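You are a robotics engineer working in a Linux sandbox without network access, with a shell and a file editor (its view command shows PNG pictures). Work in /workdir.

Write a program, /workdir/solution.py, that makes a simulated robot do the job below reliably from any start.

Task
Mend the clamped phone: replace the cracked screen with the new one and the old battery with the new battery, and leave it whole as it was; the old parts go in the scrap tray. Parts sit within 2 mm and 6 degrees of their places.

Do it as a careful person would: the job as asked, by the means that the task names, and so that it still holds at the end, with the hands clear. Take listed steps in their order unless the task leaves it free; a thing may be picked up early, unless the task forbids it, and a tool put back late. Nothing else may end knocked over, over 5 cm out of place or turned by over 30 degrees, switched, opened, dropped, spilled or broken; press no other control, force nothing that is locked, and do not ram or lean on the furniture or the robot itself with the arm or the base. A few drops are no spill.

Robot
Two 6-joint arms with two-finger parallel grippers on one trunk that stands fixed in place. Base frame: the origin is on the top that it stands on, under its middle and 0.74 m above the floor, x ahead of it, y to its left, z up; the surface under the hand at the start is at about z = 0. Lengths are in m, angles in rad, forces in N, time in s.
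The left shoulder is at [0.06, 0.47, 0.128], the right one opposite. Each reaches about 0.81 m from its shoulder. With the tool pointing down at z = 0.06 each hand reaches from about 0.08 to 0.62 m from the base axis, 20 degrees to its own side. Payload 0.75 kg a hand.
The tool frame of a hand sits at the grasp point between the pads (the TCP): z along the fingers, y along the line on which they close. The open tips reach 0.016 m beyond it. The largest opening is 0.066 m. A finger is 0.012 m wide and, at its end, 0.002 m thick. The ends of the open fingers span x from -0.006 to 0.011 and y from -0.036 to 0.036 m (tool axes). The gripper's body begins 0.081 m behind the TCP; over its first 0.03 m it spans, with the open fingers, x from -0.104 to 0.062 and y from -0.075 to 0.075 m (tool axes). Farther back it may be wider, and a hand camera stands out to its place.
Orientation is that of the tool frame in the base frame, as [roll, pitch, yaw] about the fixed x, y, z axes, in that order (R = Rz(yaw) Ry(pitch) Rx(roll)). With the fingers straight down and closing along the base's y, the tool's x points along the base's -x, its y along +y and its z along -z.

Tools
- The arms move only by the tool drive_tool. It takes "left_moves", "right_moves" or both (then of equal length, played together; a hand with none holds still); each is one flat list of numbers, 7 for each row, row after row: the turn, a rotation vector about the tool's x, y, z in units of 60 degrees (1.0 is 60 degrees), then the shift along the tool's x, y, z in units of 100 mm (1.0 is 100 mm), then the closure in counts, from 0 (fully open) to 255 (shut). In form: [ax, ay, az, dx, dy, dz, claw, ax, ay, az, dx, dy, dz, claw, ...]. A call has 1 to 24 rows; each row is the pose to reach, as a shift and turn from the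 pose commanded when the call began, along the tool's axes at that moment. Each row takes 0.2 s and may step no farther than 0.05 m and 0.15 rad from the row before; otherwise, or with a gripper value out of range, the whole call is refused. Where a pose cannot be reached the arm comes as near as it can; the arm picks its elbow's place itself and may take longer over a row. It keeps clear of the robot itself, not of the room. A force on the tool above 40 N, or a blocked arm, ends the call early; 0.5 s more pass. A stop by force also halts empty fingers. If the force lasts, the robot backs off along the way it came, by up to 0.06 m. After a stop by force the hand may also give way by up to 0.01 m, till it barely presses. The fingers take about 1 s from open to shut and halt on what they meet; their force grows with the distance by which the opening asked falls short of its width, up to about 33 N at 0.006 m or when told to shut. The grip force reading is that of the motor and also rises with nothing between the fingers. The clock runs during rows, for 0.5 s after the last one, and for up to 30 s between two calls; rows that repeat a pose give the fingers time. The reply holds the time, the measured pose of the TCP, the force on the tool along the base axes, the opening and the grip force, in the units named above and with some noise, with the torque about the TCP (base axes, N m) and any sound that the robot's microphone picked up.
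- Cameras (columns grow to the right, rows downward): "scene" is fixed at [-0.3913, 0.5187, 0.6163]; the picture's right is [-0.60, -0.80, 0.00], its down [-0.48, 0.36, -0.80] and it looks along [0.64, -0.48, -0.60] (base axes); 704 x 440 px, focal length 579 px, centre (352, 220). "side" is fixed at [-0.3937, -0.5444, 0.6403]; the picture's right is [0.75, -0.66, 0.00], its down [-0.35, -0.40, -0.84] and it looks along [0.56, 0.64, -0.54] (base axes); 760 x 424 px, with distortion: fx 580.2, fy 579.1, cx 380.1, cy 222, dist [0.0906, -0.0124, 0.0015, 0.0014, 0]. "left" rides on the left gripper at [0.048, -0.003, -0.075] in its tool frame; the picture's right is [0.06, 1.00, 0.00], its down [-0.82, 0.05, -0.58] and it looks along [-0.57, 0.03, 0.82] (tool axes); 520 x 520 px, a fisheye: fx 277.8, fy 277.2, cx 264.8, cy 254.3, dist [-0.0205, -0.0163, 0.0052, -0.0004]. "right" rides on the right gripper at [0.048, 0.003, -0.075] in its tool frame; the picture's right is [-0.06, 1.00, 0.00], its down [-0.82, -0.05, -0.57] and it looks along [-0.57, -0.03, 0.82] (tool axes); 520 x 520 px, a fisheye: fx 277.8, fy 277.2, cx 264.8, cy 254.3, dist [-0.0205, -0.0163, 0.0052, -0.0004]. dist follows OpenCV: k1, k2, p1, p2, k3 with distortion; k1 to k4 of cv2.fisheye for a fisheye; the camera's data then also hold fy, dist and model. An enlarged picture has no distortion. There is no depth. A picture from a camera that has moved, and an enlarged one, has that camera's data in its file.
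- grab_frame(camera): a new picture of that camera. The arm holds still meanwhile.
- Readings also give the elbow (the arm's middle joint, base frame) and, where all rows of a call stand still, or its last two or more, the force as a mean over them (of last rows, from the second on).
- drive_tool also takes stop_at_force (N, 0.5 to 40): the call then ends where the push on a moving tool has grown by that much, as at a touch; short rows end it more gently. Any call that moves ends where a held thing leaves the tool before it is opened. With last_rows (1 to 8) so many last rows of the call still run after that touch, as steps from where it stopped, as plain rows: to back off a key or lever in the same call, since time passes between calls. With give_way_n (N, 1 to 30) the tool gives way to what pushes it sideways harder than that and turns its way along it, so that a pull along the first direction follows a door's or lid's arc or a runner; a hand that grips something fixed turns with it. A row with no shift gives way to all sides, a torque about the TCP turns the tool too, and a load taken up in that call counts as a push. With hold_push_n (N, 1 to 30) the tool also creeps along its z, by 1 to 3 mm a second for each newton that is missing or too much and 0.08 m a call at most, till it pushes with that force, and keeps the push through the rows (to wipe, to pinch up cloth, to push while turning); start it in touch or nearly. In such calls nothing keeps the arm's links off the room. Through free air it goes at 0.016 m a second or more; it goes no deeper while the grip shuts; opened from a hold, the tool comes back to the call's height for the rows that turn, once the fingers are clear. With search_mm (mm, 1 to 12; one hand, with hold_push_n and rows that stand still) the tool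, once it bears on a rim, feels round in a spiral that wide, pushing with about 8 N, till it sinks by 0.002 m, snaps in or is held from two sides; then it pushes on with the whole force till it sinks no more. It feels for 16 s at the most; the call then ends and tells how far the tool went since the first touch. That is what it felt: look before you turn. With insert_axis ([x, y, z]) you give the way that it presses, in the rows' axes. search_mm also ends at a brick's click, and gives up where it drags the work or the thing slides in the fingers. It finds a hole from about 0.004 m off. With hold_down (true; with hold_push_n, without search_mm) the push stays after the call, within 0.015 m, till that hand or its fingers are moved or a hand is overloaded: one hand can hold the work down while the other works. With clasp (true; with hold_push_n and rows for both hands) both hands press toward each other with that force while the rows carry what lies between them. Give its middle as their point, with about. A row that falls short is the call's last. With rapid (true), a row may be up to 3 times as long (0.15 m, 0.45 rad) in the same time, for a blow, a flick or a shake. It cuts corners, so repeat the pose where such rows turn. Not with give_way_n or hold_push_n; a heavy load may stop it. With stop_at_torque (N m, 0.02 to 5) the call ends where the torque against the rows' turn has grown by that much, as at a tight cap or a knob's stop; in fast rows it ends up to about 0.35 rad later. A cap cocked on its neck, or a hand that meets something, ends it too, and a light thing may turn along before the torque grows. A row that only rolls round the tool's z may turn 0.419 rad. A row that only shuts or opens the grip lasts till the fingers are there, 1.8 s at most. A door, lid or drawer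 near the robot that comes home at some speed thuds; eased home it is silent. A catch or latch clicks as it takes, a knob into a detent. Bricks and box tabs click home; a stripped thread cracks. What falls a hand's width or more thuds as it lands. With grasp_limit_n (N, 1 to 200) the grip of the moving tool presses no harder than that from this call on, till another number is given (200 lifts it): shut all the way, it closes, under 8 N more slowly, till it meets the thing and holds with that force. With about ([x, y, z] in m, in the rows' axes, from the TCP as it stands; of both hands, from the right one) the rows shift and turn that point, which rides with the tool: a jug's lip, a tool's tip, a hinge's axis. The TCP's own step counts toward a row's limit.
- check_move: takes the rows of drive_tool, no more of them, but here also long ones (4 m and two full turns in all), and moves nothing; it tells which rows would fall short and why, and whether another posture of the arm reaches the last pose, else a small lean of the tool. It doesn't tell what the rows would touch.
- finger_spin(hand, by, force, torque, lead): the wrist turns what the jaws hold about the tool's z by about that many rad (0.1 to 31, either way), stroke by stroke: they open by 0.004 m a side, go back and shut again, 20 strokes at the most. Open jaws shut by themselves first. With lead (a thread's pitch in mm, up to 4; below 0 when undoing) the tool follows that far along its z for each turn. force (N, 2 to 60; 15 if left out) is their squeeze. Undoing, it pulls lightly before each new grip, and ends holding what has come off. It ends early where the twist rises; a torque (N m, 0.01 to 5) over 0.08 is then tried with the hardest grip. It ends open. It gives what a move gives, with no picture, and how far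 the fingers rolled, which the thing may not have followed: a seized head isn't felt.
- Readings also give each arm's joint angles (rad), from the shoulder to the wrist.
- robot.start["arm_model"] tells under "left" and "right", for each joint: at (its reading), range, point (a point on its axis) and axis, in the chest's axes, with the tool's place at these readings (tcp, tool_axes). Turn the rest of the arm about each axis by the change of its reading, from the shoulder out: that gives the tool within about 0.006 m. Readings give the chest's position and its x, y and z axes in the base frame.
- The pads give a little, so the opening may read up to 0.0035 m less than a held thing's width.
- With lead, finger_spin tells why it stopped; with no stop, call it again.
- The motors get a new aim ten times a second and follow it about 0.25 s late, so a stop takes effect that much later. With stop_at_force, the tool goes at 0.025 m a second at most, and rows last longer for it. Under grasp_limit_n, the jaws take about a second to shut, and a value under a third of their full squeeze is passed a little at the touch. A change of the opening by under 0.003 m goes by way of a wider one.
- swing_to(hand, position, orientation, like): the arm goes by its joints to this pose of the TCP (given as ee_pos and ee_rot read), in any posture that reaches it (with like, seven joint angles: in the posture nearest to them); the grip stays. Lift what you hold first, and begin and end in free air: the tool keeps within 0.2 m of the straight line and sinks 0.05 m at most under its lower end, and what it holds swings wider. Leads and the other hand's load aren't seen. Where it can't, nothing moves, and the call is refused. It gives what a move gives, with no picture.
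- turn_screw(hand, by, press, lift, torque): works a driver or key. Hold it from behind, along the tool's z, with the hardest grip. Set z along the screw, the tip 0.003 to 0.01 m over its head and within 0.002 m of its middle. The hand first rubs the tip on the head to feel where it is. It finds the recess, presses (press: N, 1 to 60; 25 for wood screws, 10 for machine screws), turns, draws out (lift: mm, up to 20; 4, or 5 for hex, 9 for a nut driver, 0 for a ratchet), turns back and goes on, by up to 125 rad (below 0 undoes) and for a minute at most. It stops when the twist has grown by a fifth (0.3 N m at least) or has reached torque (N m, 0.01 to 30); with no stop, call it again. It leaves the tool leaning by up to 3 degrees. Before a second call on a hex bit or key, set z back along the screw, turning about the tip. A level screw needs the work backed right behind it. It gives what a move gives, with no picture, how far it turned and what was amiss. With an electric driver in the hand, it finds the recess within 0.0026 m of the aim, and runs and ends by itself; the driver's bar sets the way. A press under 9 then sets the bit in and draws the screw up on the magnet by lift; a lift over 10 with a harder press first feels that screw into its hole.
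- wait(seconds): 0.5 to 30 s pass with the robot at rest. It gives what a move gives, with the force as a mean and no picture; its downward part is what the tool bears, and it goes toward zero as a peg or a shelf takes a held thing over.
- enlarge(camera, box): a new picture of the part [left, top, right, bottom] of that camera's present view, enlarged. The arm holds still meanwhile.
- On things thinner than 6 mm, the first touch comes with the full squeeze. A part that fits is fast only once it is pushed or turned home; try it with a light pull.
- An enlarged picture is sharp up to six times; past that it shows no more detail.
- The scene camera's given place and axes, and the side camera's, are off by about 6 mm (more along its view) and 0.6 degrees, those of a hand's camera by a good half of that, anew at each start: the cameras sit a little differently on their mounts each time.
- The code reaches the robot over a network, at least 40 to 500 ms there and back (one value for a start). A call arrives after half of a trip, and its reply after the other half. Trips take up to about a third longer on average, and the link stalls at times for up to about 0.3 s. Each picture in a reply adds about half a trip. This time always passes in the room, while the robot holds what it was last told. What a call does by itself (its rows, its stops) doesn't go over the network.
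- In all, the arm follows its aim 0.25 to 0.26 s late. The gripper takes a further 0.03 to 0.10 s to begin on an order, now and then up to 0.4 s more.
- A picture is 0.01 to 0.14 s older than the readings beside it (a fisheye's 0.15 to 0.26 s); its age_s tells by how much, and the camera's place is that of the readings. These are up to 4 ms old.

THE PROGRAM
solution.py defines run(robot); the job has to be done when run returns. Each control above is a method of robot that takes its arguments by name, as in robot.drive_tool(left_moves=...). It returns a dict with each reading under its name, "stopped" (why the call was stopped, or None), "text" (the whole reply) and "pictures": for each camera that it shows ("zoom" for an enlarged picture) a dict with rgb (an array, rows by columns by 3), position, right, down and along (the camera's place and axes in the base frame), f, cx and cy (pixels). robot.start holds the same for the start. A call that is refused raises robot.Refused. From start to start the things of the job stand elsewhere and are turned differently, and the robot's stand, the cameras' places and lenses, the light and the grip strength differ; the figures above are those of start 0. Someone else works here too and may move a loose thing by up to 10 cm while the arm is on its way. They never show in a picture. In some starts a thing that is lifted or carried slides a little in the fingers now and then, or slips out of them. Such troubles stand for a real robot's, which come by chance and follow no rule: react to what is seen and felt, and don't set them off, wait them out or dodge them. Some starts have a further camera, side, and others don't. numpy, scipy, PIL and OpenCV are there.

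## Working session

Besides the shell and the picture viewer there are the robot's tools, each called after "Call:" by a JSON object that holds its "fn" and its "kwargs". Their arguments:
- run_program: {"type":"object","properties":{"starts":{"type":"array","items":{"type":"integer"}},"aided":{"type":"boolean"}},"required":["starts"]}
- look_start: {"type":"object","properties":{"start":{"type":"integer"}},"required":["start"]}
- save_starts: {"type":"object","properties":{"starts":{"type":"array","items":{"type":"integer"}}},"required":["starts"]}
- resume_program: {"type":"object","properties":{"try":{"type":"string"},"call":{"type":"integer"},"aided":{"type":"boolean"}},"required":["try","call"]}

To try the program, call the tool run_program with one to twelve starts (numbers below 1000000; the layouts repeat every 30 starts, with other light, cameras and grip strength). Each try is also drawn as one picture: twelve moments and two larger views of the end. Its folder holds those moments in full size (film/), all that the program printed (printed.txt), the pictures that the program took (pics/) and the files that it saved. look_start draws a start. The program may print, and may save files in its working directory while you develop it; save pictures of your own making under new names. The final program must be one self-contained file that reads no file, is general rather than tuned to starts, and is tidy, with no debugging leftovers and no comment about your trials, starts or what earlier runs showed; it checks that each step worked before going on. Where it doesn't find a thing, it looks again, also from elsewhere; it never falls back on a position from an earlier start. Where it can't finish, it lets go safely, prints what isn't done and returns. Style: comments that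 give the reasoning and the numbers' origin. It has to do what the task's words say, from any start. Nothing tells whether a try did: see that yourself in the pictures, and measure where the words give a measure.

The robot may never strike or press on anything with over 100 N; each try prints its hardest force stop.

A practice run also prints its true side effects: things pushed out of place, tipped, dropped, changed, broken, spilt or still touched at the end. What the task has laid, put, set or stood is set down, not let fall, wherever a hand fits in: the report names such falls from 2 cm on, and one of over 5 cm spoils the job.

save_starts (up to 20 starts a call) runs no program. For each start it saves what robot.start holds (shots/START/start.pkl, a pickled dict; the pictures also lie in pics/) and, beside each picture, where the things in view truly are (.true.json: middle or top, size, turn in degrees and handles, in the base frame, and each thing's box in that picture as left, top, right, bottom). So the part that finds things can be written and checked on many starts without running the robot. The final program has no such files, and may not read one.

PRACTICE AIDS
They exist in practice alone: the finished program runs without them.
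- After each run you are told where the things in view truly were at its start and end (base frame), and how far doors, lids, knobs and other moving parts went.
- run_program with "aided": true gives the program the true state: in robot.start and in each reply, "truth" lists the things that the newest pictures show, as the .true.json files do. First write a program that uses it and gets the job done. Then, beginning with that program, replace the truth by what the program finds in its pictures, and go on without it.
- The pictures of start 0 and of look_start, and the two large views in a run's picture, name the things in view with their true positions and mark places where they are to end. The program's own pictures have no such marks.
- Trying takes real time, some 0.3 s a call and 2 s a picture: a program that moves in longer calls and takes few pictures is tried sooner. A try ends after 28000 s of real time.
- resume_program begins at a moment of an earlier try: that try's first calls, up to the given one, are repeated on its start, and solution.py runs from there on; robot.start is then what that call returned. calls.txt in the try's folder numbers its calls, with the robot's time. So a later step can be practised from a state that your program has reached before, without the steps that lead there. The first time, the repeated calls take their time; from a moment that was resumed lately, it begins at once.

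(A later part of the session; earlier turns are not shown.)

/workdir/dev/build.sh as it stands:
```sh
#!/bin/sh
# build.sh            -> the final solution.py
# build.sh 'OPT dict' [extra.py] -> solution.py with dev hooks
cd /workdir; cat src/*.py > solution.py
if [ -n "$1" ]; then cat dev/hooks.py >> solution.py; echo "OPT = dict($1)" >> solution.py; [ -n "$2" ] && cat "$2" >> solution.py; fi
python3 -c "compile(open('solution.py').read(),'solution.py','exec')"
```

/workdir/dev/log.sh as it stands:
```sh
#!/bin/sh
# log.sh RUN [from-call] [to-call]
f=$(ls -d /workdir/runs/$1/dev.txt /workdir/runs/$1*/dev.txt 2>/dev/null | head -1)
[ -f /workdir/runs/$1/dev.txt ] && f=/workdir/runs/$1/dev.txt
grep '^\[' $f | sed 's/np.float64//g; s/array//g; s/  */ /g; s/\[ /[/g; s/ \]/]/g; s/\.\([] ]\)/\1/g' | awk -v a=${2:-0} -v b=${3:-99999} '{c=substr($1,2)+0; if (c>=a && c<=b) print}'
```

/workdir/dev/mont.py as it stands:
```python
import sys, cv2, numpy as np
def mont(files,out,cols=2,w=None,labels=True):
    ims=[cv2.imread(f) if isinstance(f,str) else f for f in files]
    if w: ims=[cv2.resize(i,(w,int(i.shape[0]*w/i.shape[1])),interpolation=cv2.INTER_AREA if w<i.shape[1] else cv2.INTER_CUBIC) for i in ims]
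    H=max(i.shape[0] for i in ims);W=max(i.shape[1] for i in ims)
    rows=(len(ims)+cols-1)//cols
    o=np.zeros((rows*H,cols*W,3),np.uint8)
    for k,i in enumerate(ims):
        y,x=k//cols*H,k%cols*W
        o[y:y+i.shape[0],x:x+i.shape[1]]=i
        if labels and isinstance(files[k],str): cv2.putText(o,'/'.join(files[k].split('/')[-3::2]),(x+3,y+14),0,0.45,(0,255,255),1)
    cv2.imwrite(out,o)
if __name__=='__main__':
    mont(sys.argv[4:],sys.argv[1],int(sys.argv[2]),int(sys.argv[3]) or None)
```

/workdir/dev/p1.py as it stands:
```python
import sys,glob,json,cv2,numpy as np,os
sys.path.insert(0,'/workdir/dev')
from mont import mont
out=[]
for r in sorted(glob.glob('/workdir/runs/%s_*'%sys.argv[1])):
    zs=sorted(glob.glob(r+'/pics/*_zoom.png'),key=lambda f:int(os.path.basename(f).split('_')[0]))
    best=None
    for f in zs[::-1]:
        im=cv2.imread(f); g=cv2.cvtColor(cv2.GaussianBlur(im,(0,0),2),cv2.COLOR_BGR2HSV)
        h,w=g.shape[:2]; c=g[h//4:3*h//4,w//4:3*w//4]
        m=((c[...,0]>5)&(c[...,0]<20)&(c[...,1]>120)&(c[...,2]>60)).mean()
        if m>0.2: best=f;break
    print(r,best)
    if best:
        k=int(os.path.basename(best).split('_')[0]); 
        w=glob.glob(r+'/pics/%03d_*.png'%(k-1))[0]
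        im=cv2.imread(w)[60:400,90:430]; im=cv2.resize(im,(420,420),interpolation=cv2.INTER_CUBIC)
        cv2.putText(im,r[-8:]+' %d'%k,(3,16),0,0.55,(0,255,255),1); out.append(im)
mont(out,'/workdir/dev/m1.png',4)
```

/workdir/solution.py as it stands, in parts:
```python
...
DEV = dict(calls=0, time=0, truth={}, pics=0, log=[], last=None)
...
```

```bash
cd /workdir; dev/log.sh 073 | grep -v "follow clamp\|search bracket" | cut -c1-190 | head -90
```

```text
[447 742.8] open right 66.0 -> 66.1 0.1
[449 745.5] open left 66.0 -> 65.9 0.0
[449 745.5] ==== STEP 7 put back the bracket
[450 749.6] glide left [190 124 112] j6 -0.12 [-0.36 -0.95 -1.08] [0 -0 -0]
[451 752.7] glide left [188 123 112] j6 0.50 [-0.4 1.16 -0.43] [0 -0.2 0.1]
[452 756.8] glide left [280 340 180] j6 0.50 [0.07 -0.76 0.38] [-0 0.1 0.1]
[453 761.5] glide right [120 -65 125] j6 1.33 [-1.18 -1.67 -0.8] [0.1 0.1 -0]
[457 767.1] glide right [140 -15 155] j6 1.31 [2.13 -1.37 -1.71] [0.1 0.2 -0.2]
[460 772.0] glide right [120 -115 155] j6 1.32 [-0.28 1.19 0.02] [-0.1 -0 0.2]
[463 774.6] JOINT bracket 1.00 (([11.5, -62.9, 5.9]), (-0.7), (5.4)) [[0.012, -0.068, 0.002], -90.0, 0]
[463 774.6] shove for [11.5 -62.9 5.9] -1 5 [('clamp', ([191., 63., 0])), ('scrap tray', ([220., -180., 25])), ('cracked screen', ([198., -179., 11])), ('new screen', ([128., -5., 9])), ('ol
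[463 774.6] SHOVE ('right', ([-11.3, -62.6, 2.7]), 78, 26, ([80., -1., 0]))
[464 800.8] glide right [190 -88 99] j6 1.32 [0.18 -1.15 0.05] [-0 0.1 0.2]
[466 811.0] glide right [198 -87 99] j6 -2.40 [-1.04 -0.56 0.14] [0.1 0.1 -0.1]
[467 815.2] glide right [-11 -63 42] j6 -2.40 [0.45 -0.29 -0.71] [0.1 0.2 -0]
[470 816.5] follow bracket 0.99 moved [1.02 -2.94 -5.03] [-0.2 -0.2 -0] in clamp [-177.68 -130.91 1.15] [-5.4 -1.9 -0.3]
[470 816.5] shove for [12.6 -66.3 1.2] -1 6 [('clamp', ([191., 63., 0])), ('scrap tray', ([220., -180., 25])), ('cracked screen', ([198., -179., 11])), ('new screen', ([128., -5., 9])), ('ol
[470 816.5] SHOVE ('right', ([-10.2, -66 , -0.5]), 78, 26, ([80., -1., 0]))
[471 825.7] glide right [-10 -66 42] j6 -2.39 [0.46 -0.22 -1.16] [0.1 0.3 0.4]
[472 827.8] open right 0 -> 0.0 26.3
[473 830.6] glide right [-10 -66 7] j6 -2.28 [-0.5 0.48 -1.13] [-0.1 -0.1 0.1]
[476 836.2] touch right 3 [1.73 -0.14 -1.74] [0.2 0.3 0.1]
[478 844.9] glide right [76 -67 -1] j6 -2.70 [1.91 -1.63 -2.62] [0.2 0.5 -0.1]
[479 846.9] glide right [70 -67 7] j6 -2.68 [1.83 1.62 -1.94] [-0.2 0.4 0.2]
[479 846.9] !!!! TROUBLE no hand could take the bracket where it lay ['<lambda>', 'install', 'lay_in', 'fetch', 'approach', 'choose_grasp']
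[481 849.5] open right 6.0 -> 5.8 0.0
[482 852.5] glide right [72 -67 50] j6 -2.80 [0.3 -0.87 -1.28] [0.2 0.2 -0.3]
[483 854.5] open right 66.0 -> 65.7 0.0
[485 856.9] open left 66.0 -> 65.9 0.2
[485 856.9] ==== STEP 7 put back the bracket
[486 860.2] glide right [192 -96 83] j6 -2.79 [1.37 -0.83 -1.19] [0.1 0.3 -0.3]
[489 873.4] glide right [185 -97 81] j6 1.38 [-0.88 1.26 -1.48] [-0.3 -0 0.1]
[490 876.8] glide right [95 -121 115] j6 1.38 [-0.63 -0.79 -0.76] [-0.2 0 0.1]
[493 880.8] glide right [115 -91 115] j6 1.34 [1.56 -1.65 -0.83] [-0.1 0 0.2]
[500 890.5] glide right [135 -41 145] j6 1.31 [2.22 -2.25 -0.01] [-0.1 0.1 0.1]
[503 893.2] JOINT bracket 1.00 (([87.3, -55.1, 1.1]), (13.5), (2.2)) [[0.087, -0.06, 0.002], -76.0, 0]
[503 893.2] grasp bracket left UPRIGHT at [7 -0] width 13.7 rise 0.4 depth 4.0
[504 900.1] glide right [280 -340 180] j6 0.46 [-0.11 1.2 -0.84] [-0 -0.1 0.2]
[506 907.0] glide left [94 -54 42] j6 1.71 [1.36 -0.34 -1.56] [-0 -0.1 0.1]
[507 908.9] open left 19.743053041650043 -> 19.9 0.0
[510 910.3] follow bracket 0.96 moved [-3.98 -1.12 2.11] [0.1 -3.3 -0.4] in clamp [-106.61 -121.07 3.33] [-0.4 -1.3 13.7]
[510 910.3] grasp bracket left UPRIGHT at [9 -0] width 13.7 rise 0.3 depth 4.0
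[510 910.3] grasp bracket left UPRIGHT at [9 -0] width 13.7 rise 0.3 depth 4.0
[511 915.5] glide left [156 38 205] j6 1.32 [0.17 0.79 -0.15] [-0.2 0.1 -0.1]
[513 916.8] grasp bracket left UPRIGHT at [9 -0] width 13.7 rise 0.3 depth 4.0
[514 921.4] glide left [92 -55 42] j6 1.71 [-0.93 -1.3 -0.94] [-0.1 -0.1 0.2]
[515 922.7] open left 19.739839136776865 -> 19.9 0.1
[518 924.1] follow bracket 0.96 moved [1.82 0.29 0.85] [-0 -0.2 -0.1] in clamp [-104.93 -120.35 4.22] [-0.4 -1.5 13.6]
[518 924.1] grasp bracket left UPRIGHT at [9 -0] width 13.7 rise 0.3 depth 4.0
[519 927.8] glide left [94 -54 13] j6 1.71 [0.09 -0.65 -0.14] [-0.1 0.1 -0.1]
[522 929.1] follow bracket 0.94 moved [0.09 0.45 0.74] [0 -0 0] in clamp [-104.97 -119.88 4.95] [-0.4 -1.5 13.6]
[525 936.0] settle left 3 [-0.24 0.05 -0.62] [0.1 0 -0.1]
[529 938.8] follow bracket 0.85 moved [-0.1 -0.14 -0.31] [-0.1 -0.1 0.2] in clamp [-105.03 -120.04 4.64] [-0.5 -1.6 13.8]
[532 945.6] touch left 3 [-0.25 -0.15 -1.26] [0.2 0 -0.1]
[535 947.1] follow bracket 0.87 moved [0.15 -0.09 0.33] [0 0.3 -0.1] in clamp [-104.88 -120.1 4.97] [-0.5 -1.3 13.7]
[538 953.9] touch left 3 [1 -1.23 -0.77] [0.2 0.2 -0.1]
[541 955.2] follow bracket 0.88 moved [-0.11 -0.16 -0.34] [0.1 0.1 -0] in clamp [-104.94 -120.28 4.63] [-0.4 -1.2 13.6]
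[542 958.0] open left 0 -> 13.0 32.8
[543 962.7] glide left [94 -56 47] j6 1.71 [-0.07 -0.93 0.56] [0.1 -0.1 0]
[547 965.5] hold [0.83 1.42 2.38] [0.9 1 -0.1]
[548 969.8] glide left [190 58 45] j6 1.71 [0.04 0.4 -0.78] [0.3 -0.1 -0]
[550 978.8] glide left [198 61 45] j6 -1.46 [-1.15 0.19 -0.86] [-0.1 0 -0.1]
[551 982.5] glide left [28 174 44] j6 -1.47 [0.25 -0.12 -0.64] [-0.1 0 -0.2]
[554 983.9] hold [0.83 1.42 2.38] [0.9 1 -0.1]
[555 987.7] glide left [28 174 8] j6 -1.47 [-0.12 0.88 -0.58] [-0.2 0 -0]
[556 989.6] touch left 1 [-0.4 1.56 -0.71] [-0.3 0 0]
[557 991.4] open left 66.0 -> 65.8 0.0
[558 994.5] glide left [28 172 50] j6 -1.47 [0.28 0.34 -0.8] [-0.3 0 -0.1]
[559 997.8] glide left [190 136 98] j6 -1.47 [0.13 0.5 0.35] [0.2 -0.1 0.2]
[561 1006.1] glide left [182 133 98] j6 1.39 [-0.13 -0.14 -0.07] [0.2 0 0.1]
[562 1008.8] glide left [115 96 145] j6 1.39 [-0.52 0.19 -0.09] [-0.1 0 0]
[565 1013.3] glide left [105 116 115] j6 1.42 [-0.05 0.53 0.18] [-0 -0.1 0.2]
[568 1017.4] glide left [75 146 115] j6 1.50 [-0.03 -0.01 1.05] [0.2 -0.1 0.1]
[570 1018.8] JOINT bracket 1.00 (([34.3, 171.2, 5.4]), (-1.0), (3.6)) [[0.034, 0.166, 0.002], 90.0, 0]
[570 1018.8] grasp bracket left square at [0 0] width 29.6 rise 0.0 depth 4.0
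[571 1023.5] glide left [190 157 78] j6 1.50 [0.58 -0.07 -0.15] [-0 0.1 0]
[572 1028.0] glide left [192 162 78] j6 0.14 [0.85 -0.45 0.64] [-0 0.1 0.1]
[573 1031.6] glide left [34 171 42] j6 0.14 [-0.24 -0.76 -0.66] [-0.1 -0.2 -0.1]
[574 1033.3] open left 35.6 -> 35.7 0.0
[577 1034.8] follow bracket 1.00 moved [1.83 0.08 -1.91] [3.4 1.9 1.1] in clamp [-156.19 106.76 3.59] [1.5 -1.2 0.6]
[577 1034.8] grasp bracket left square at [0 0] width 29.6 rise 0.0 depth 3.6
[578 1038.2] glide left [36 171 12] j6 0.10 [0.42 -0.63 -0.64] [-0.1 -0 0.1]
[583 1042.2] follow bracket 1.00 moved [-0.29 -0.26 1.01] [0.5 0.1 0.1] in clamp [-156.5 106.47 4.59] [2 -1.1 0.8]
[586 1049.2] settle left 3 [-0.18 0.58 0.03] [-0 -0.1 0.1]
[590 1052.0] follow bracket 0.99 moved [-0.21 -0.11 -0.31] [-0.2 0.1 -0.1] in clamp [-156.71 106.36 4.27] [1.8 -1 0.7]
[593 1058.9] touch left 3 [-1.62 0.12 -0.96] [0.1 -0.3 -0.2]
[597 1061.6] follow bracket 0.97 moved [0.22 -0.14 -0.11] [-0.4 0.1 0.1] in clamp [-156.48 106.23 4.16] [1.4 -0.9 0.7]
[600 1068.4] touch left 3 [-1.25 -0.14 -0.93] [0 -0.2 -0.2]
[604 1071.1] follow bracket 0.99 moved [-0.04 0.13 0.11] [-0 0 -0.1] in clamp [-156.53 106.35 4.27] [1.3 -0.8 0.6]
[605 1073.9] open left 0 -> 29.2 32.5
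```

```bash
cd /workdir; dev/build.sh; awk 'length>120' solution.py; grep -c "DEV HOOKS\|pickle\|open(" solution.py; cp solution.py dev/plain_074.py; cp -r src dev/src_074
```

```text
0
```

Call:
{"fn": "run_program", "kwargs": {"starts": [155,156,157,158,159,160,161,162,163,164,177,182]}}

```text
start 155: the program ran to its end; ended at 611 s after 489 calls; force stops 0; side effects: none; picture: runs/074_start155/film.png
truly, at the start (base frame, m): new battery middle [0.258, 0.192, 0.014], turned -90.0 degrees; new screen middle [0.101, 0.057, 0.005], turned -99.0 degrees; cracked screen middle [0.293, -0.04, 0.027], turned -90.0 degrees; scrap top [0.318, -0.285, 0.004], turned -90.0 degrees; scrap tray middle [0.318, -0.285, 0.012], turned -90.0 degrees; parts board middle [0.217, 0.194, 0.006], turned -90.0 degrees; parts board middle [0.433, -0.04, 0.006], turned -90.0 degrees; leaflet middle [0.625, -0.04, 0.133], turned -87.0 degrees; earpiece middle [0.325, 0.47, 0.007], turned -90.0 degrees; key mat middle [0.261, 0.475, 0.015], turned -90.0 degrees
truly, at the end (base frame, m): new battery middle [0.293, -0.044, 0.023], turned -90.0 degrees; connector bracket middle [0.293, -0.005, 0.025], turned -91.0 degrees; coil plate middle [0.293, -0.051, 0.025], turned -90.0 degrees; new screen middle [0.293, -0.04, 0.027], turned -90.0 degrees; cracked screen middle [0.298, -0.284, 0.007], turned -90.0 degrees; old battery middle [0.353, -0.277, 0.006], turned -90.0 degrees; scrap top [0.318, -0.285, 0.004], turned -90.0 degrees; scrap tray middle [0.318, -0.285, 0.012], turned -90.0 degrees; key mat middle [0.261, 0.475, 0.015], turned -90.0 degrees; parts board middle [0.217, 0.194, 0.006], turned -90.0 degrees; parts board middle [0.323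, 0.515, 0.006], turned -90.0 degrees; front shell middle [0.386, 0.515, 0.011], turned -90.0 degrees; display window middle [0.325, 0.555, 0.013], turned -90.0 degrees; small display middle [0.261, 0.56, 0.014], turned -90.0 degrees; parts board middle [0.433, -0.04, 0.006], turned -90.0 degrees; back shell middle [0.293, 0.72, 0.018], turned -90.0 degrees
The phone is mended.

start 156: the program ran to its end; ended at 856 s after 495 calls; force stops 0; side effects: none; picture: runs/074_start156/film.png
truly, at the start (base frame, m): new battery middle [0.225, 0.257, 0.014], turned -113.0 degrees; new screen middle [0.068, 0.24, 0.006], turned -31.0 degrees; cracked screen middle [0.243, 0.06, 0.027], turned -90.0 degrees; scrap top [0.268, -0.185, 0.004], turned -90.0 degrees; parts board middle [0.383, 0.06, 0.006], turned -90.0 degrees; scrap tray middle [0.268, -0.185, 0.012], turned -90.0 degrees; leaflet middle [0.555, 0.031, 0.133], turned -91.0 degrees; parts board middle [0.186, 0.275, 0.006], turned -113.0 degrees
truly, at the end (base frame, m): new battery middle [0.243, 0.056, 0.023], turned -90.0 degrees; new screen middle [0.243, 0.06, 0.027], turned -90.0 degrees; cracked screen middle [0.248, -0.183, 0.007], turned -90.0 degrees; old battery middle [0.303, -0.177, 0.006], turned -90.0 degrees; scrap top [0.268, -0.185, 0.004], turned -90.0 degrees; parts board middle [0.186, 0.275, 0.006], turned -113.0 degrees; scrap tray middle [0.268, -0.185, 0.012], turned -90.0 degrees; earpiece middle [0.275, 0.57, 0.007], turned -90.0 degrees; key mat middle [0.211, 0.575, 0.015], turned -90.0 degrees; front shell middle [0.336, 0.615, 0.011], turned -90.0 degrees; parts board middle [0.273, 0.615, 0.006], turned -90.0 degrees; parts board middle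 [0.383, 0.06, 0.006], turned -90.0 degrees; display window middle [0.275, 0.655, 0.013], turned -90.0 degrees; small display middle [0.211, 0.66, 0.014], turned -90.0 degrees; leaflet middle [0.555, 0.031, 0.133], turned -91.0 degrees
The phone is mended.

start 157: the program ran to its end; ended at 741 s after 525 calls; force stops 0; side effects: none; picture: runs/074_start157/film.png
truly, at the start (base frame, m): new battery middle [0.227, 0.228, 0.014], turned -126.0 degrees; new screen middle [0.392, 0.195, 0.005], turned 96.0 degrees; cracked screen middle [0.243, 0.01, 0.027], turned -90.0 degrees; scrap top [0.268, -0.235, 0.004], turned -90.0 degrees; scrap tray middle [0.268, -0.235, 0.012], turned -90.0 degrees; parts board middle [0.381, 0.011, 0.006], turned -89.0 degrees; parts board middle [0.194, 0.254, 0.006], turned -126.0 degrees; leaflet middle [0.565, -0.014, 0.133], turned -93.0 degrees; earpiece middle [0.275, 0.52, 0.007], turned -90.0 degrees; key mat middle [0.211, 0.525, 0.015], turned -90.0 degrees; front shell middle [0.336, 0.565, 0.011], turned -90.0 degrees
truly, at the end (base frame, m): new battery middle [0.243, 0.005, 0.023], turned -90.0 degrees; new screen middle [0.243, 0.01, 0.027], turned -90.0 degrees; cracked screen middle [0.248, -0.233, 0.007], turned -90.0 degrees; old battery middle [0.304, -0.228, 0.006], turned -90.0 degrees; scrap top [0.268, -0.235, 0.004], turned -90.0 degrees; scrap tray middle [0.268, -0.235, 0.012], turned -90.0 degrees; parts board middle [0.194, 0.254, 0.006], turned -126.0 degrees; key mat middle [0.211, 0.525, 0.015], turned -90.0 degrees; front shell middle [0.336, 0.565, 0.011], turned -90.0 degrees; parts board middle [0.273, 0.565, 0.006], turned -90.0 degrees; display window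 middle [0.275, 0.605, 0.013], turned -90.0 degrees; small display middle [0.211, 0.61, 0.014], turned -90.0 degrees; parts board middle [0.381, 0.011, 0.006], turned -89.0 degrees; leaflet middle [0.565, -0.014, 0.133], turned -93.0 degrees
Trying again: the old battery has left the fingers.
The phone is mended.

start 158: the program ran to its end; ended at 662 s after 464 calls; force stops 0; side effects: none; picture: runs/074_start158/film.png
truly, at the start (base frame, m): new battery middle [0.342, 0.246, 0.014], turned -81.0 degrees; new screen middle [0.314, 0.14, 0.009], turned 13.0 degrees; cracked screen middle [0.293, 0.01, 0.027], turned -90.0 degrees; scrap top [0.318, -0.235, 0.004], turned -90.0 degrees; parts board middle [0.3, 0.24, 0.006], turned -81.0 degrees; scrap tray middle [0.318, -0.235, 0.012], turned -90.0 degrees; parts board middle [0.433, 0.01, 0.006], turned -90.0 degrees; leaflet middle [0.603, 0.002, 0.133], turned -88.0 degrees; earpiece middle [0.325, 0.52, 0.007], turned -90.0 degrees; key mat middle [0.261, 0.525, 0.015], turned -90.0 degrees; front shell middle [0.386, 0.565, 0.011], turned -90.0 degrees; parts board middle [0.323, 0.565, 0.006], turned -90.0 degrees; display window middle [0.325, 0.605, 0.013], turned -90.0 degrees
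truly, at the end (base frame, m): new battery middle [0.293, 0.006, 0.023], turned -90.0 degrees; new screen middle [0.293, 0.01, 0.027], turned -90.0 degrees; cracked screen middle [0.297, -0.236, 0.007], turned -90.0 degrees; old battery middle [0.353, -0.228, 0.006], turned -90.0 degrees; scrap top [0.318, -0.235, 0.004], turned -90.0 degrees; parts board middle [0.3, 0.24, 0.006], turned -81.0 degrees; scrap tray middle [0.318, -0.235, 0.012], turned -90.0 degrees; key mat middle [0.261, 0.525, 0.015], turned -90.0 degrees; parts board middle [0.323, 0.565, 0.006], turned -90.0 degrees; front shell middle [0.386, 0.565, 0.011], turned -90.0 degrees; display window middle [0.325, 0.605, 0.013], turned -90.0 degrees; small display middle [0.261, 0.61, 0.014], turned -90.0 degrees; parts board middle [0.433, 0.01, 0.006], turned -90.0 degrees
The phone is mended.

start 159: the program ran to its end; ended at 613 s after 469 calls; force stops 0; side effects: none; picture: runs/074_start159/film.png
truly, at the start (base frame, m): new battery middle [0.298, 0.263, 0.014], turned -106.0 degrees; new screen middle [0.232, 0.18, 0.006], turned 164.0 degrees; cracked screen middle [0.193, 0.01, 0.027], turned -90.0 degrees; scrap top [0.218, -0.235, 0.004], turned -90.0 degrees; leaflet middle [0.518, -0.028, 0.133], turned -91.0 degrees; parts board middle [0.333, 0.01, 0.006], turned -90.0 degrees; scrap tray middle [0.218, -0.235, 0.012], turned -90.0 degrees; parts board middle [0.258, 0.276, 0.006], turned -106.0 degrees; earpiece middle [0.225, 0.52, 0.007], turned -90.0 degrees
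truly, at the end (base frame, m): new battery middle [0.193, 0.006, 0.023], turned -90.0 degrees; new screen middle [0.193, 0.01, 0.027], turned -90.0 degrees; cracked screen middle [0.198, -0.233, 0.007], turned -90.0 degrees; old battery middle [0.253, -0.227, 0.006], turned -90.0 degrees; scrap top [0.218, -0.235, 0.004], turned -90.0 degrees; parts board middle [0.258, 0.276, 0.006], turned -106.0 degrees; scrap tray middle [0.218, -0.235, 0.012], turned -90.0 degrees; key mat middle [0.161, 0.525, 0.015], turned -90.0 degrees; front shell middle [0.286, 0.565, 0.011], turned -90.0 degrees; parts board middle [0.223, 0.565, 0.006], turned -90.0 degrees; display window middle [0.225, 0.605, 0.013], turned -90.0 degrees; small display middle [0.161, 0.61, 0.014], turned -90.0 degrees; parts board middle [0.333, 0.01, 0.006], turned -90.0 degrees; leaflet middle [0.518, -0.028, 0.133], turned -91.0 degrees
The phone is mended.

start 160: the program ran to its end; ended at 955 s after 627 calls; force stops 0; side effects: none; picture: runs/074_start160/film.png
truly, at the start (base frame, m): new battery middle [0.292, 0.239, 0.014], turned -94.0 degrees; new screen middle [0.18, 0.138, 0.01], turned 29.0 degrees; cracked screen middle [0.193, 0.01, 0.027], turned -90.0 degrees; scrap top [0.218, -0.235, 0.004], turned -90.0 degrees; leaflet middle [0.52, -0.01, 0.133], turned -89.0 degrees; parts board middle [0.333, 0.01, 0.006], turned -90.0 degrees; parts board middle [0.251, 0.243, 0.006], turned -94.0 degrees; scrap tray middle [0.218, -0.235, 0.012], turned -90.0 degrees
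truly, at the end (base frame, m): new battery middle [0.193, 0.006, 0.023], turned -90.0 degrees; new screen middle [0.193, 0.01, 0.027], turned -90.0 degrees; cracked screen middle [0.198, -0.232, 0.007], turned -90.0 degrees; old battery middle [0.254, -0.227, 0.006], turned -90.0 degrees; scrap top [0.218, -0.235, 0.004], turned -90.0 degrees; parts board middle [0.251, 0.243, 0.006], turned -94.0 degrees; scrap tray middle [0.218, -0.235, 0.012], turned -90.0 degrees; key mat middle [0.161, 0.525, 0.015], turned -90.0 degrees; front shell middle [0.286, 0.565, 0.011], turned -90.0 degrees; parts board middle [0.223, 0.565, 0.006], turned -90.0 degrees; display window middle [0.225, 0.605, 0.013], turned -90.0 degrees; small display middle [0.161, 0.61, 0.014], turned -90.0 degrees; parts board middle [0.333, 0.01, 0.006], turned -90.0 degrees; leaflet middle [0.52, -0.01, 0.133], turned -89.0 degrees
Trying again: the cracked screen has left the fingers.
Trying again: the new battery lies 2.4 mm off its place.
Trying again: the coil plate is not where it was.
The phone is mended.

start 161: the program ran to its end; ended at 818 s after 478 calls; force stops 0; side effects: none; picture: runs/074_start161/film.png
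truly, at the start (base frame, m): new battery middle [0.314, 0.317, 0.014], turned -86.0 degrees; new screen middle [0.25, 0.408, 0.007], turned 10.0 degrees; cracked screen middle [0.193, 0.06, 0.027], turned -90.0 degrees; scrap top [0.218, -0.185, 0.004], turned -90.0 degrees; parts board middle [0.272, 0.315, 0.006], turned -86.0 degrees; earpiece middle [0.225, 0.57, 0.007], turned -90.0 degrees; front shell middle [0.286, 0.615, 0.011], turned -90.0 degrees; key mat middle [0.161, 0.575, 0.015], turned -90.0 degrees; leaflet middle [0.516, 0.088, 0.133], turned -95.0 degrees; parts board middle [0.333, 0.06, 0.006], turned -90.0 degrees; parts board middle [0.223, 0.615, 0.006], turned -90.0 degrees; scrap tray middle [0.218, -0.185, 0.012], turned -90.0 degrees; display window middle [0.225, 0.655, 0.013], turned -90.0 degrees; small display middle [0.161, 0.66, 0.014], turned -90.0 degrees
truly, at the end (base frame, m): new battery middle [0.193, 0.055, 0.023], turned -90.0 degrees; new screen middle [0.193, 0.06, 0.027], turned -90.0 degrees; cracked screen middle [0.197, -0.185, 0.007], turned -90.0 degrees; old battery middle [0.253, -0.178, 0.006], turned -90.0 degrees; scrap top [0.218, -0.185, 0.004], turned -90.0 degrees; parts board middle [0.272, 0.315, 0.006], turned -86.0 degrees; scrap tray middle [0.218, -0.185, 0.012], turned -90.0 degrees; key mat middle [0.161, 0.575, 0.015], turned -90.0 degrees; front shell middle [0.286, 0.615, 0.011], turned -90.0 degrees; parts board middle [0.333, 0.06, 0.006], turned -90.0 degrees; parts board middle [0.223, 0.615, 0.006], turned -90.0 degrees; leaflet middle [0.516, 0.088, 0.133], turned -95.0 degrees; display window middle [0.225, 0.655, 0.013], turned -90.0 degrees; small display middle [0.161, 0.66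, 0.014], turned -90.0 degrees
The phone is mended.

start 162: the program ran to its end; ended at 795 s after 495 calls; force stops 0; side effects: none; picture: runs/074_start162/film.png
truly, at the start (base frame, m): new battery middle [0.228, 0.268, 0.014], turned -81.0 degrees; new screen middle [0.087, 0.178, 0.006], turned -95.0 degrees; cracked screen middle [0.193, 0.01, 0.027], turned -90.0 degrees; scrap top [0.218, -0.235, 0.004], turned -90.0 degrees; parts board middle [0.333, 0.01, 0.006], turned -90.0 degrees; leaflet middle [0.507, -0.063, 0.133], turned -88.0 degrees; parts board middle [0.187, 0.263, 0.006], turned -81.0 degrees; scrap tray middle [0.218, -0.235, 0.012], turned -90.0 degrees; earpiece middle [0.225, 0.52, 0.007], turned -90.0 degrees; front shell middle [0.286, 0.565, 0.011], turned -90.0 degrees; key mat middle [0.161, 0.525, 0.015], turned -90.0 degrees; parts board middle [0.223, 0.565, 0.006], turned -90.0 degrees; display window middle [0.225, 0.605, 0.013], turned -90.0 degrees
truly, at the end (base frame, m): new battery middle [0.193, 0.006, 0.023], turned -90.0 degrees; new screen middle [0.193, 0.01, 0.027], turned -90.0 degrees; cracked screen middle [0.197, -0.233, 0.007], turned -90.0 degrees; old battery middle [0.253, -0.227, 0.006], turned -90.0 degrees; scrap top [0.218, -0.235, 0.004], turned -90.0 degrees; scrap tray middle [0.218, -0.235, 0.012], turned -90.0 degrees; parts board middle [0.187, 0.263, 0.006], turned -81.0 degrees; key mat middle [0.161, 0.525, 0.015], turned -90.0 degrees; front shell middle [0.286, 0.565, 0.011], turned -90.0 degrees; parts board middle [0.223, 0.565, 0.006], turned -90.0 degrees; display window middle [0.225, 0.605, 0.013], turned -90.0 degrees; small display middle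 [0.161, 0.61, 0.014], turned -90.0 degrees; leaflet middle [0.507, -0.063, 0.133], turned -88.0 degrees; parts board middle [0.333, 0.01, 0.006], turned -90.0 degrees
The phone is mended.

start 163: the program ran to its end; ended at 675 s after 476 calls; force stops 0; side effects: none; picture: runs/074_start163/film.png
truly, at the start (base frame, m): new battery middle [0.311, 0.278, 0.014], turned -81.0 degrees; new screen middle [0.164, 0.285, 0.006], turned -80.0 degrees; cracked screen middle [0.293, 0.06, 0.027], turned -90.0 degrees; scrap top [0.318, -0.185, 0.004], turned -90.0 degrees; scrap tray middle [0.318, -0.185, 0.012], turned -90.0 degrees; parts board middle [0.269, 0.272, 0.006], turned -81.0 degrees; parts board middle [0.433, 0.06, 0.006], turned -90.0 degrees; leaflet middle [0.617, 0.164, 0.133], turned -92.0 degrees; earpiece middle [0.325, 0.57, 0.007], turned -90.0 degrees; key mat middle [0.261, 0.575, 0.015], turned -90.0 degrees; front shell middle [0.386, 0.615, 0.011], turned -90.0 degrees; parts board middle [0.323, 0.615, 0.006], turned -90.0 degrees; display window middle [0.325, 0.655, 0.013], turned -90.0 degrees; small display middle [0.261, 0.66, 0.014], turned -90.0 degrees
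truly, at the end (base frame, m): new battery middle [0.293, 0.056, 0.023], turned -90.0 degrees; new screen middle [0.293, 0.06, 0.027], turned -90.0 degrees; cracked screen middle [0.298, -0.183, 0.007], turned -90.0 degrees; old battery middle [0.354, -0.19, 0.006], turned 90.0 degrees; scrap top [0.318, -0.185, 0.004], turned -90.0 degrees; parts board middle [0.269, 0.272, 0.006], turned -81.0 degrees; scrap tray middle [0.318, -0.185, 0.012], turned -90.0 degrees; key mat middle [0.261, 0.575, 0.015], turned -90.0 degrees; parts board middle [0.323, 0.615, 0.006], turned -90.0 degrees; front shell middle [0.386, 0.615, 0.011], turned -90.0 degrees; display window middle [0.325, 0.655, 0.013], turned -90.0 degrees; small display middle [0.261, 0.66, 0.014], turned -90.0 degrees; parts board middle [0.433, 0.06, 0.006], turned -90.0 degrees; leaflet middle [0.617, 0.164, 0.133], turned -92.0 degrees
The phone is mended.

start 164: the program ran to its end; ended at 747 s after 578 calls; force stops 0; side effects: none; picture: runs/074_start164/film.png
truly, at the start (base frame, m): new battery middle [0.28, 0.205, 0.014], turned -74.0 degrees; new screen middle [0.226, -0.024, 0.007], turned 76.0 degrees; cracked screen middle [0.293, -0.04, 0.027], turned -90.0 degrees; scrap top [0.318, -0.285, 0.004], turned -90.0 degrees; scrap tray middle [0.318, -0.285, 0.012], turned -90.0 degrees; parts board middle [0.239, 0.195, 0.006], turned -74.0 degrees; parts board middle [0.433, -0.04, 0.006], turned -90.0 degrees; leaflet middle [0.612, -0.115, 0.133], turned -93.0 degrees
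truly, at the end (base frame, m): new battery middle [0.293, -0.044, 0.023], turned -90.0 degrees; coil plate middle [0.293, -0.051, 0.025], turned -90.0 degrees; new screen middle [0.293, -0.04, 0.027], turned -90.0 degrees; cracked screen middle [0.298, -0.284, 0.007], turned -90.0 degrees; old battery middle [0.352, -0.279, 0.006], turned -90.0 degrees; scrap top [0.318, -0.285, 0.004], turned -90.0 degrees; scrap tray middle [0.318, -0.285, 0.012], turned -90.0 degrees; key mat middle [0.261, 0.475, 0.015], turned -90.0 degrees; earpiece middle [0.325, 0.47, 0.007], turned -90.0 degrees; parts board middle [0.239, 0.195, 0.006], turned -74.0 degrees; parts board middle [0.323, 0.515, 0.006], turned -90.0 degrees; front shell middle [0.386, 0.515, 0.011], turned -90.0 degrees; display window middle [0.325, 0.555, 0.013], turned -90.0 degrees; small display middle [0.261, 0.56, 0.014], turned -90.0 degrees; parts board middle [0.433, -0.04, 0.006], turned -90.0 degrees; leaflet middle [0.612, -0.115, 0.133], turned -93.0 degrees
Trying again: the new battery lies 1.9 mm off its place.
The phone is mended.

start 177: the program ran to its end; ended at 650 s after 468 calls; force stops 0; side effects: none; picture: runs/074_start177/film.png
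truly, at the start (base frame, m): new battery middle [0.189, 0.256, 0.014], turned -82.0 degrees; new screen middle [0.131, -0.009, 0.006], turned -82.0 degrees; cracked screen middle [0.193, 0.06, 0.027], turned -90.0 degrees; scrap top [0.218, -0.185, 0.004], turned -90.0 degrees; parts board middle [0.333, 0.06, 0.006], turned -90.0 degrees; scrap tray middle [0.218, -0.185, 0.012], turned -90.0 degrees; leaflet middle [0.522, 0.116, 0.133], turned -89.0 degrees; parts board middle [0.147, 0.252, 0.006], turned -82.0 degrees
truly, at the end (base frame, m): new battery middle [0.193, 0.056, 0.023], turned -90.0 degrees; connector bracket middle [0.193, 0.095, 0.025], turned -91.0 degrees; coil plate middle [0.193, 0.049, 0.025], turned -90.0 degrees; new screen middle [0.193, 0.06, 0.027], turned -90.0 degrees; cracked screen middle [0.196, -0.184, 0.007], turned -90.0 degrees; old battery middle [0.253, -0.178, 0.006], turned -90.0 degrees; scrap top [0.218, -0.185, 0.004], turned -90.0 degrees; scrap tray middle [0.218, -0.185, 0.012], turned -90.0 degrees; parts board middle [0.147, 0.252, 0.006], turned -82.0 degrees; key mat middle [0.161, 0.575, 0.015], turned -90.0 degrees; front shell middle [0.286, 0.615, 0.011], turned -90.0 degrees; leaflet middle [0.522, 0.116, 0.133], turned -89.0 degrees; parts board middle [0.333, 0.06, 0.006], turned -90.0 degrees; parts board middle [0.223, 0.615, 0.006], turned -90.0 degrees; display window middle [0.225, 0.655, 0.013], turned -90.0 degrees; small display middle [0.161, 0.66, 0.014], turned -90.0 degrees
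The phone is mended.

start 182: the program ran to its end; ended at 861 s after 520 calls; force stops 0; side effects: none; picture: runs/074_start182/film.png
truly, at the start (base frame, m): new battery middle [0.281, 0.222, 0.014], turned -89.0 degrees; new screen middle [0.102, 0.219, 0.006], turned -156.0 degrees; cracked screen middle [0.193, -0.04, 0.027], turned -90.0 degrees; scrap top [0.218, -0.285, 0.004], turned -90.0 degrees; leaflet middle [0.5, 0.005, 0.133], turned -90.0 degrees; parts board middle [0.333, -0.04, 0.006], turned -90.0 degrees; parts board middle [0.239, 0.223, 0.006], turned -89.0 degrees; scrap tray middle [0.218, -0.285, 0.012], turned -90.0 degrees; earpiece middle [0.225, 0.47, 0.007], turned -90.0 degrees
truly, at the end (base frame, m): new battery middle [0.193, -0.044, 0.023], turned -90.0 degrees; new screen middle [0.193, -0.04, 0.027], turned -90.0 degrees; cracked screen middle [0.197, -0.282, 0.007], turned -90.0 degrees; old battery middle [0.254, -0.278, 0.006], turned -91.0 degrees; scrap top [0.218, -0.285, 0.004], turned -90.0 degrees; scrap tray middle [0.218, -0.285, 0.012], turned -90.0 degrees; parts board middle [0.239, 0.223, 0.006], turned -89.0 degrees; earpiece middle [0.225, 0.47, 0.007], turned -90.0 degrees; front shell middle [0.286, 0.515, 0.011], turned -90.0 degrees; key mat middle [0.161, 0.475, 0.015], turned -90.0 degrees; parts board middle [0.223, 0.515, 0.006], turned -90.0 degrees; display window middle [0.225, 0.555, 0.013], turned -90.0 degrees; small display middle [0.161, 0.56, 0.014], turned -90.0 degrees; parts board middle [0.333, -0.04, 0.006], turned -90.0 degrees; leaflet middle [0.5, 0.005, 0.133], turned -90.0 degrees; back shell middle [0.193, 0.72, 0.018], turned -90.0 degrees
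Trying again: the fingertips are 5.2 mm down the sides of the new screen.
The phone is mended.
```

```bash
cd /workdir; cmp solution.py runs/074_start155/solution.py && echo same_as_run; python3 dev/p1.py 074 | grep -c zoom; grep -n "print(" solution.py; python3 -m pyflakes solution.py 2>&1 | head -5
```

```text
same_as_run
12
1674:            print(f"Trying again: {trouble}.")
1680:                print(f"While clearing up: {trouble}.")
1690:    print("Not done: " + "; ".join(name for name, _ in steps) + "." if steps else "The phone is mended.")
python3.13: No module named pyflakes
```

View /workdir/dev/m1.png

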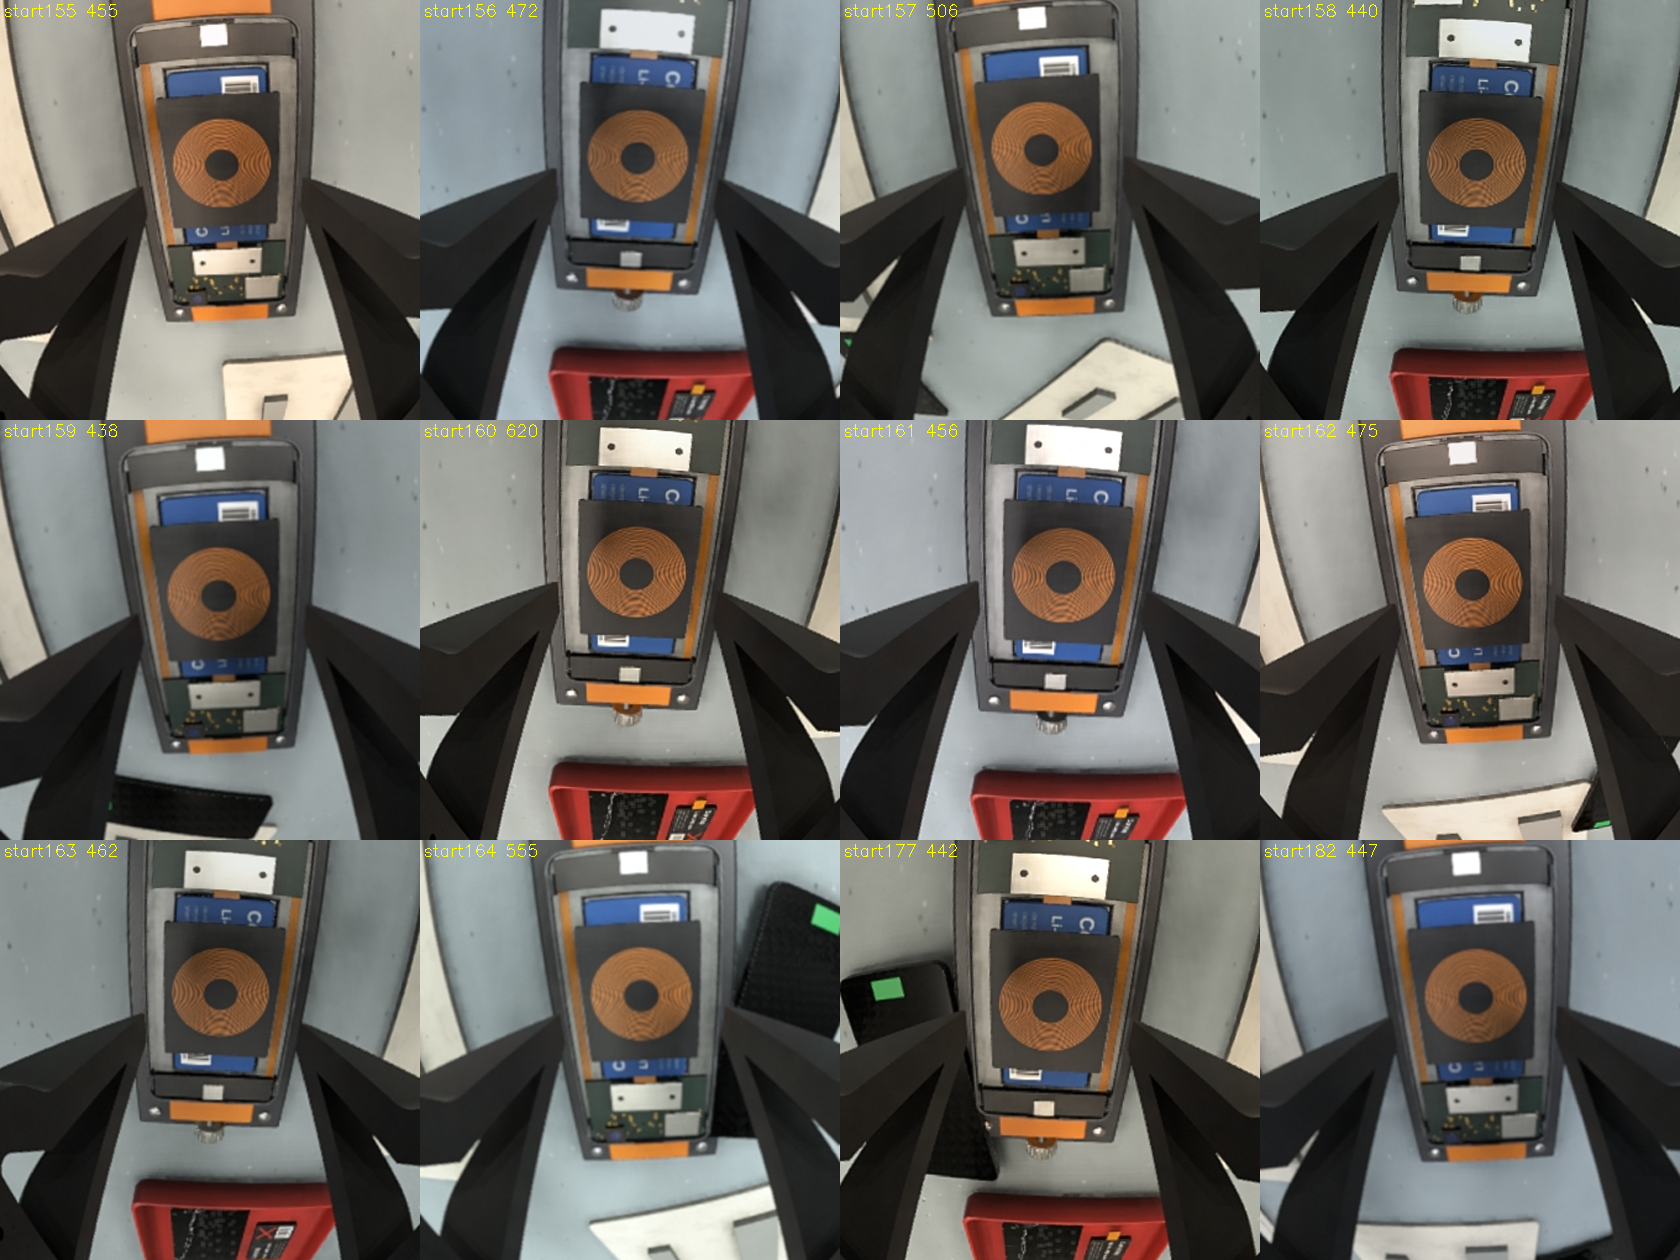

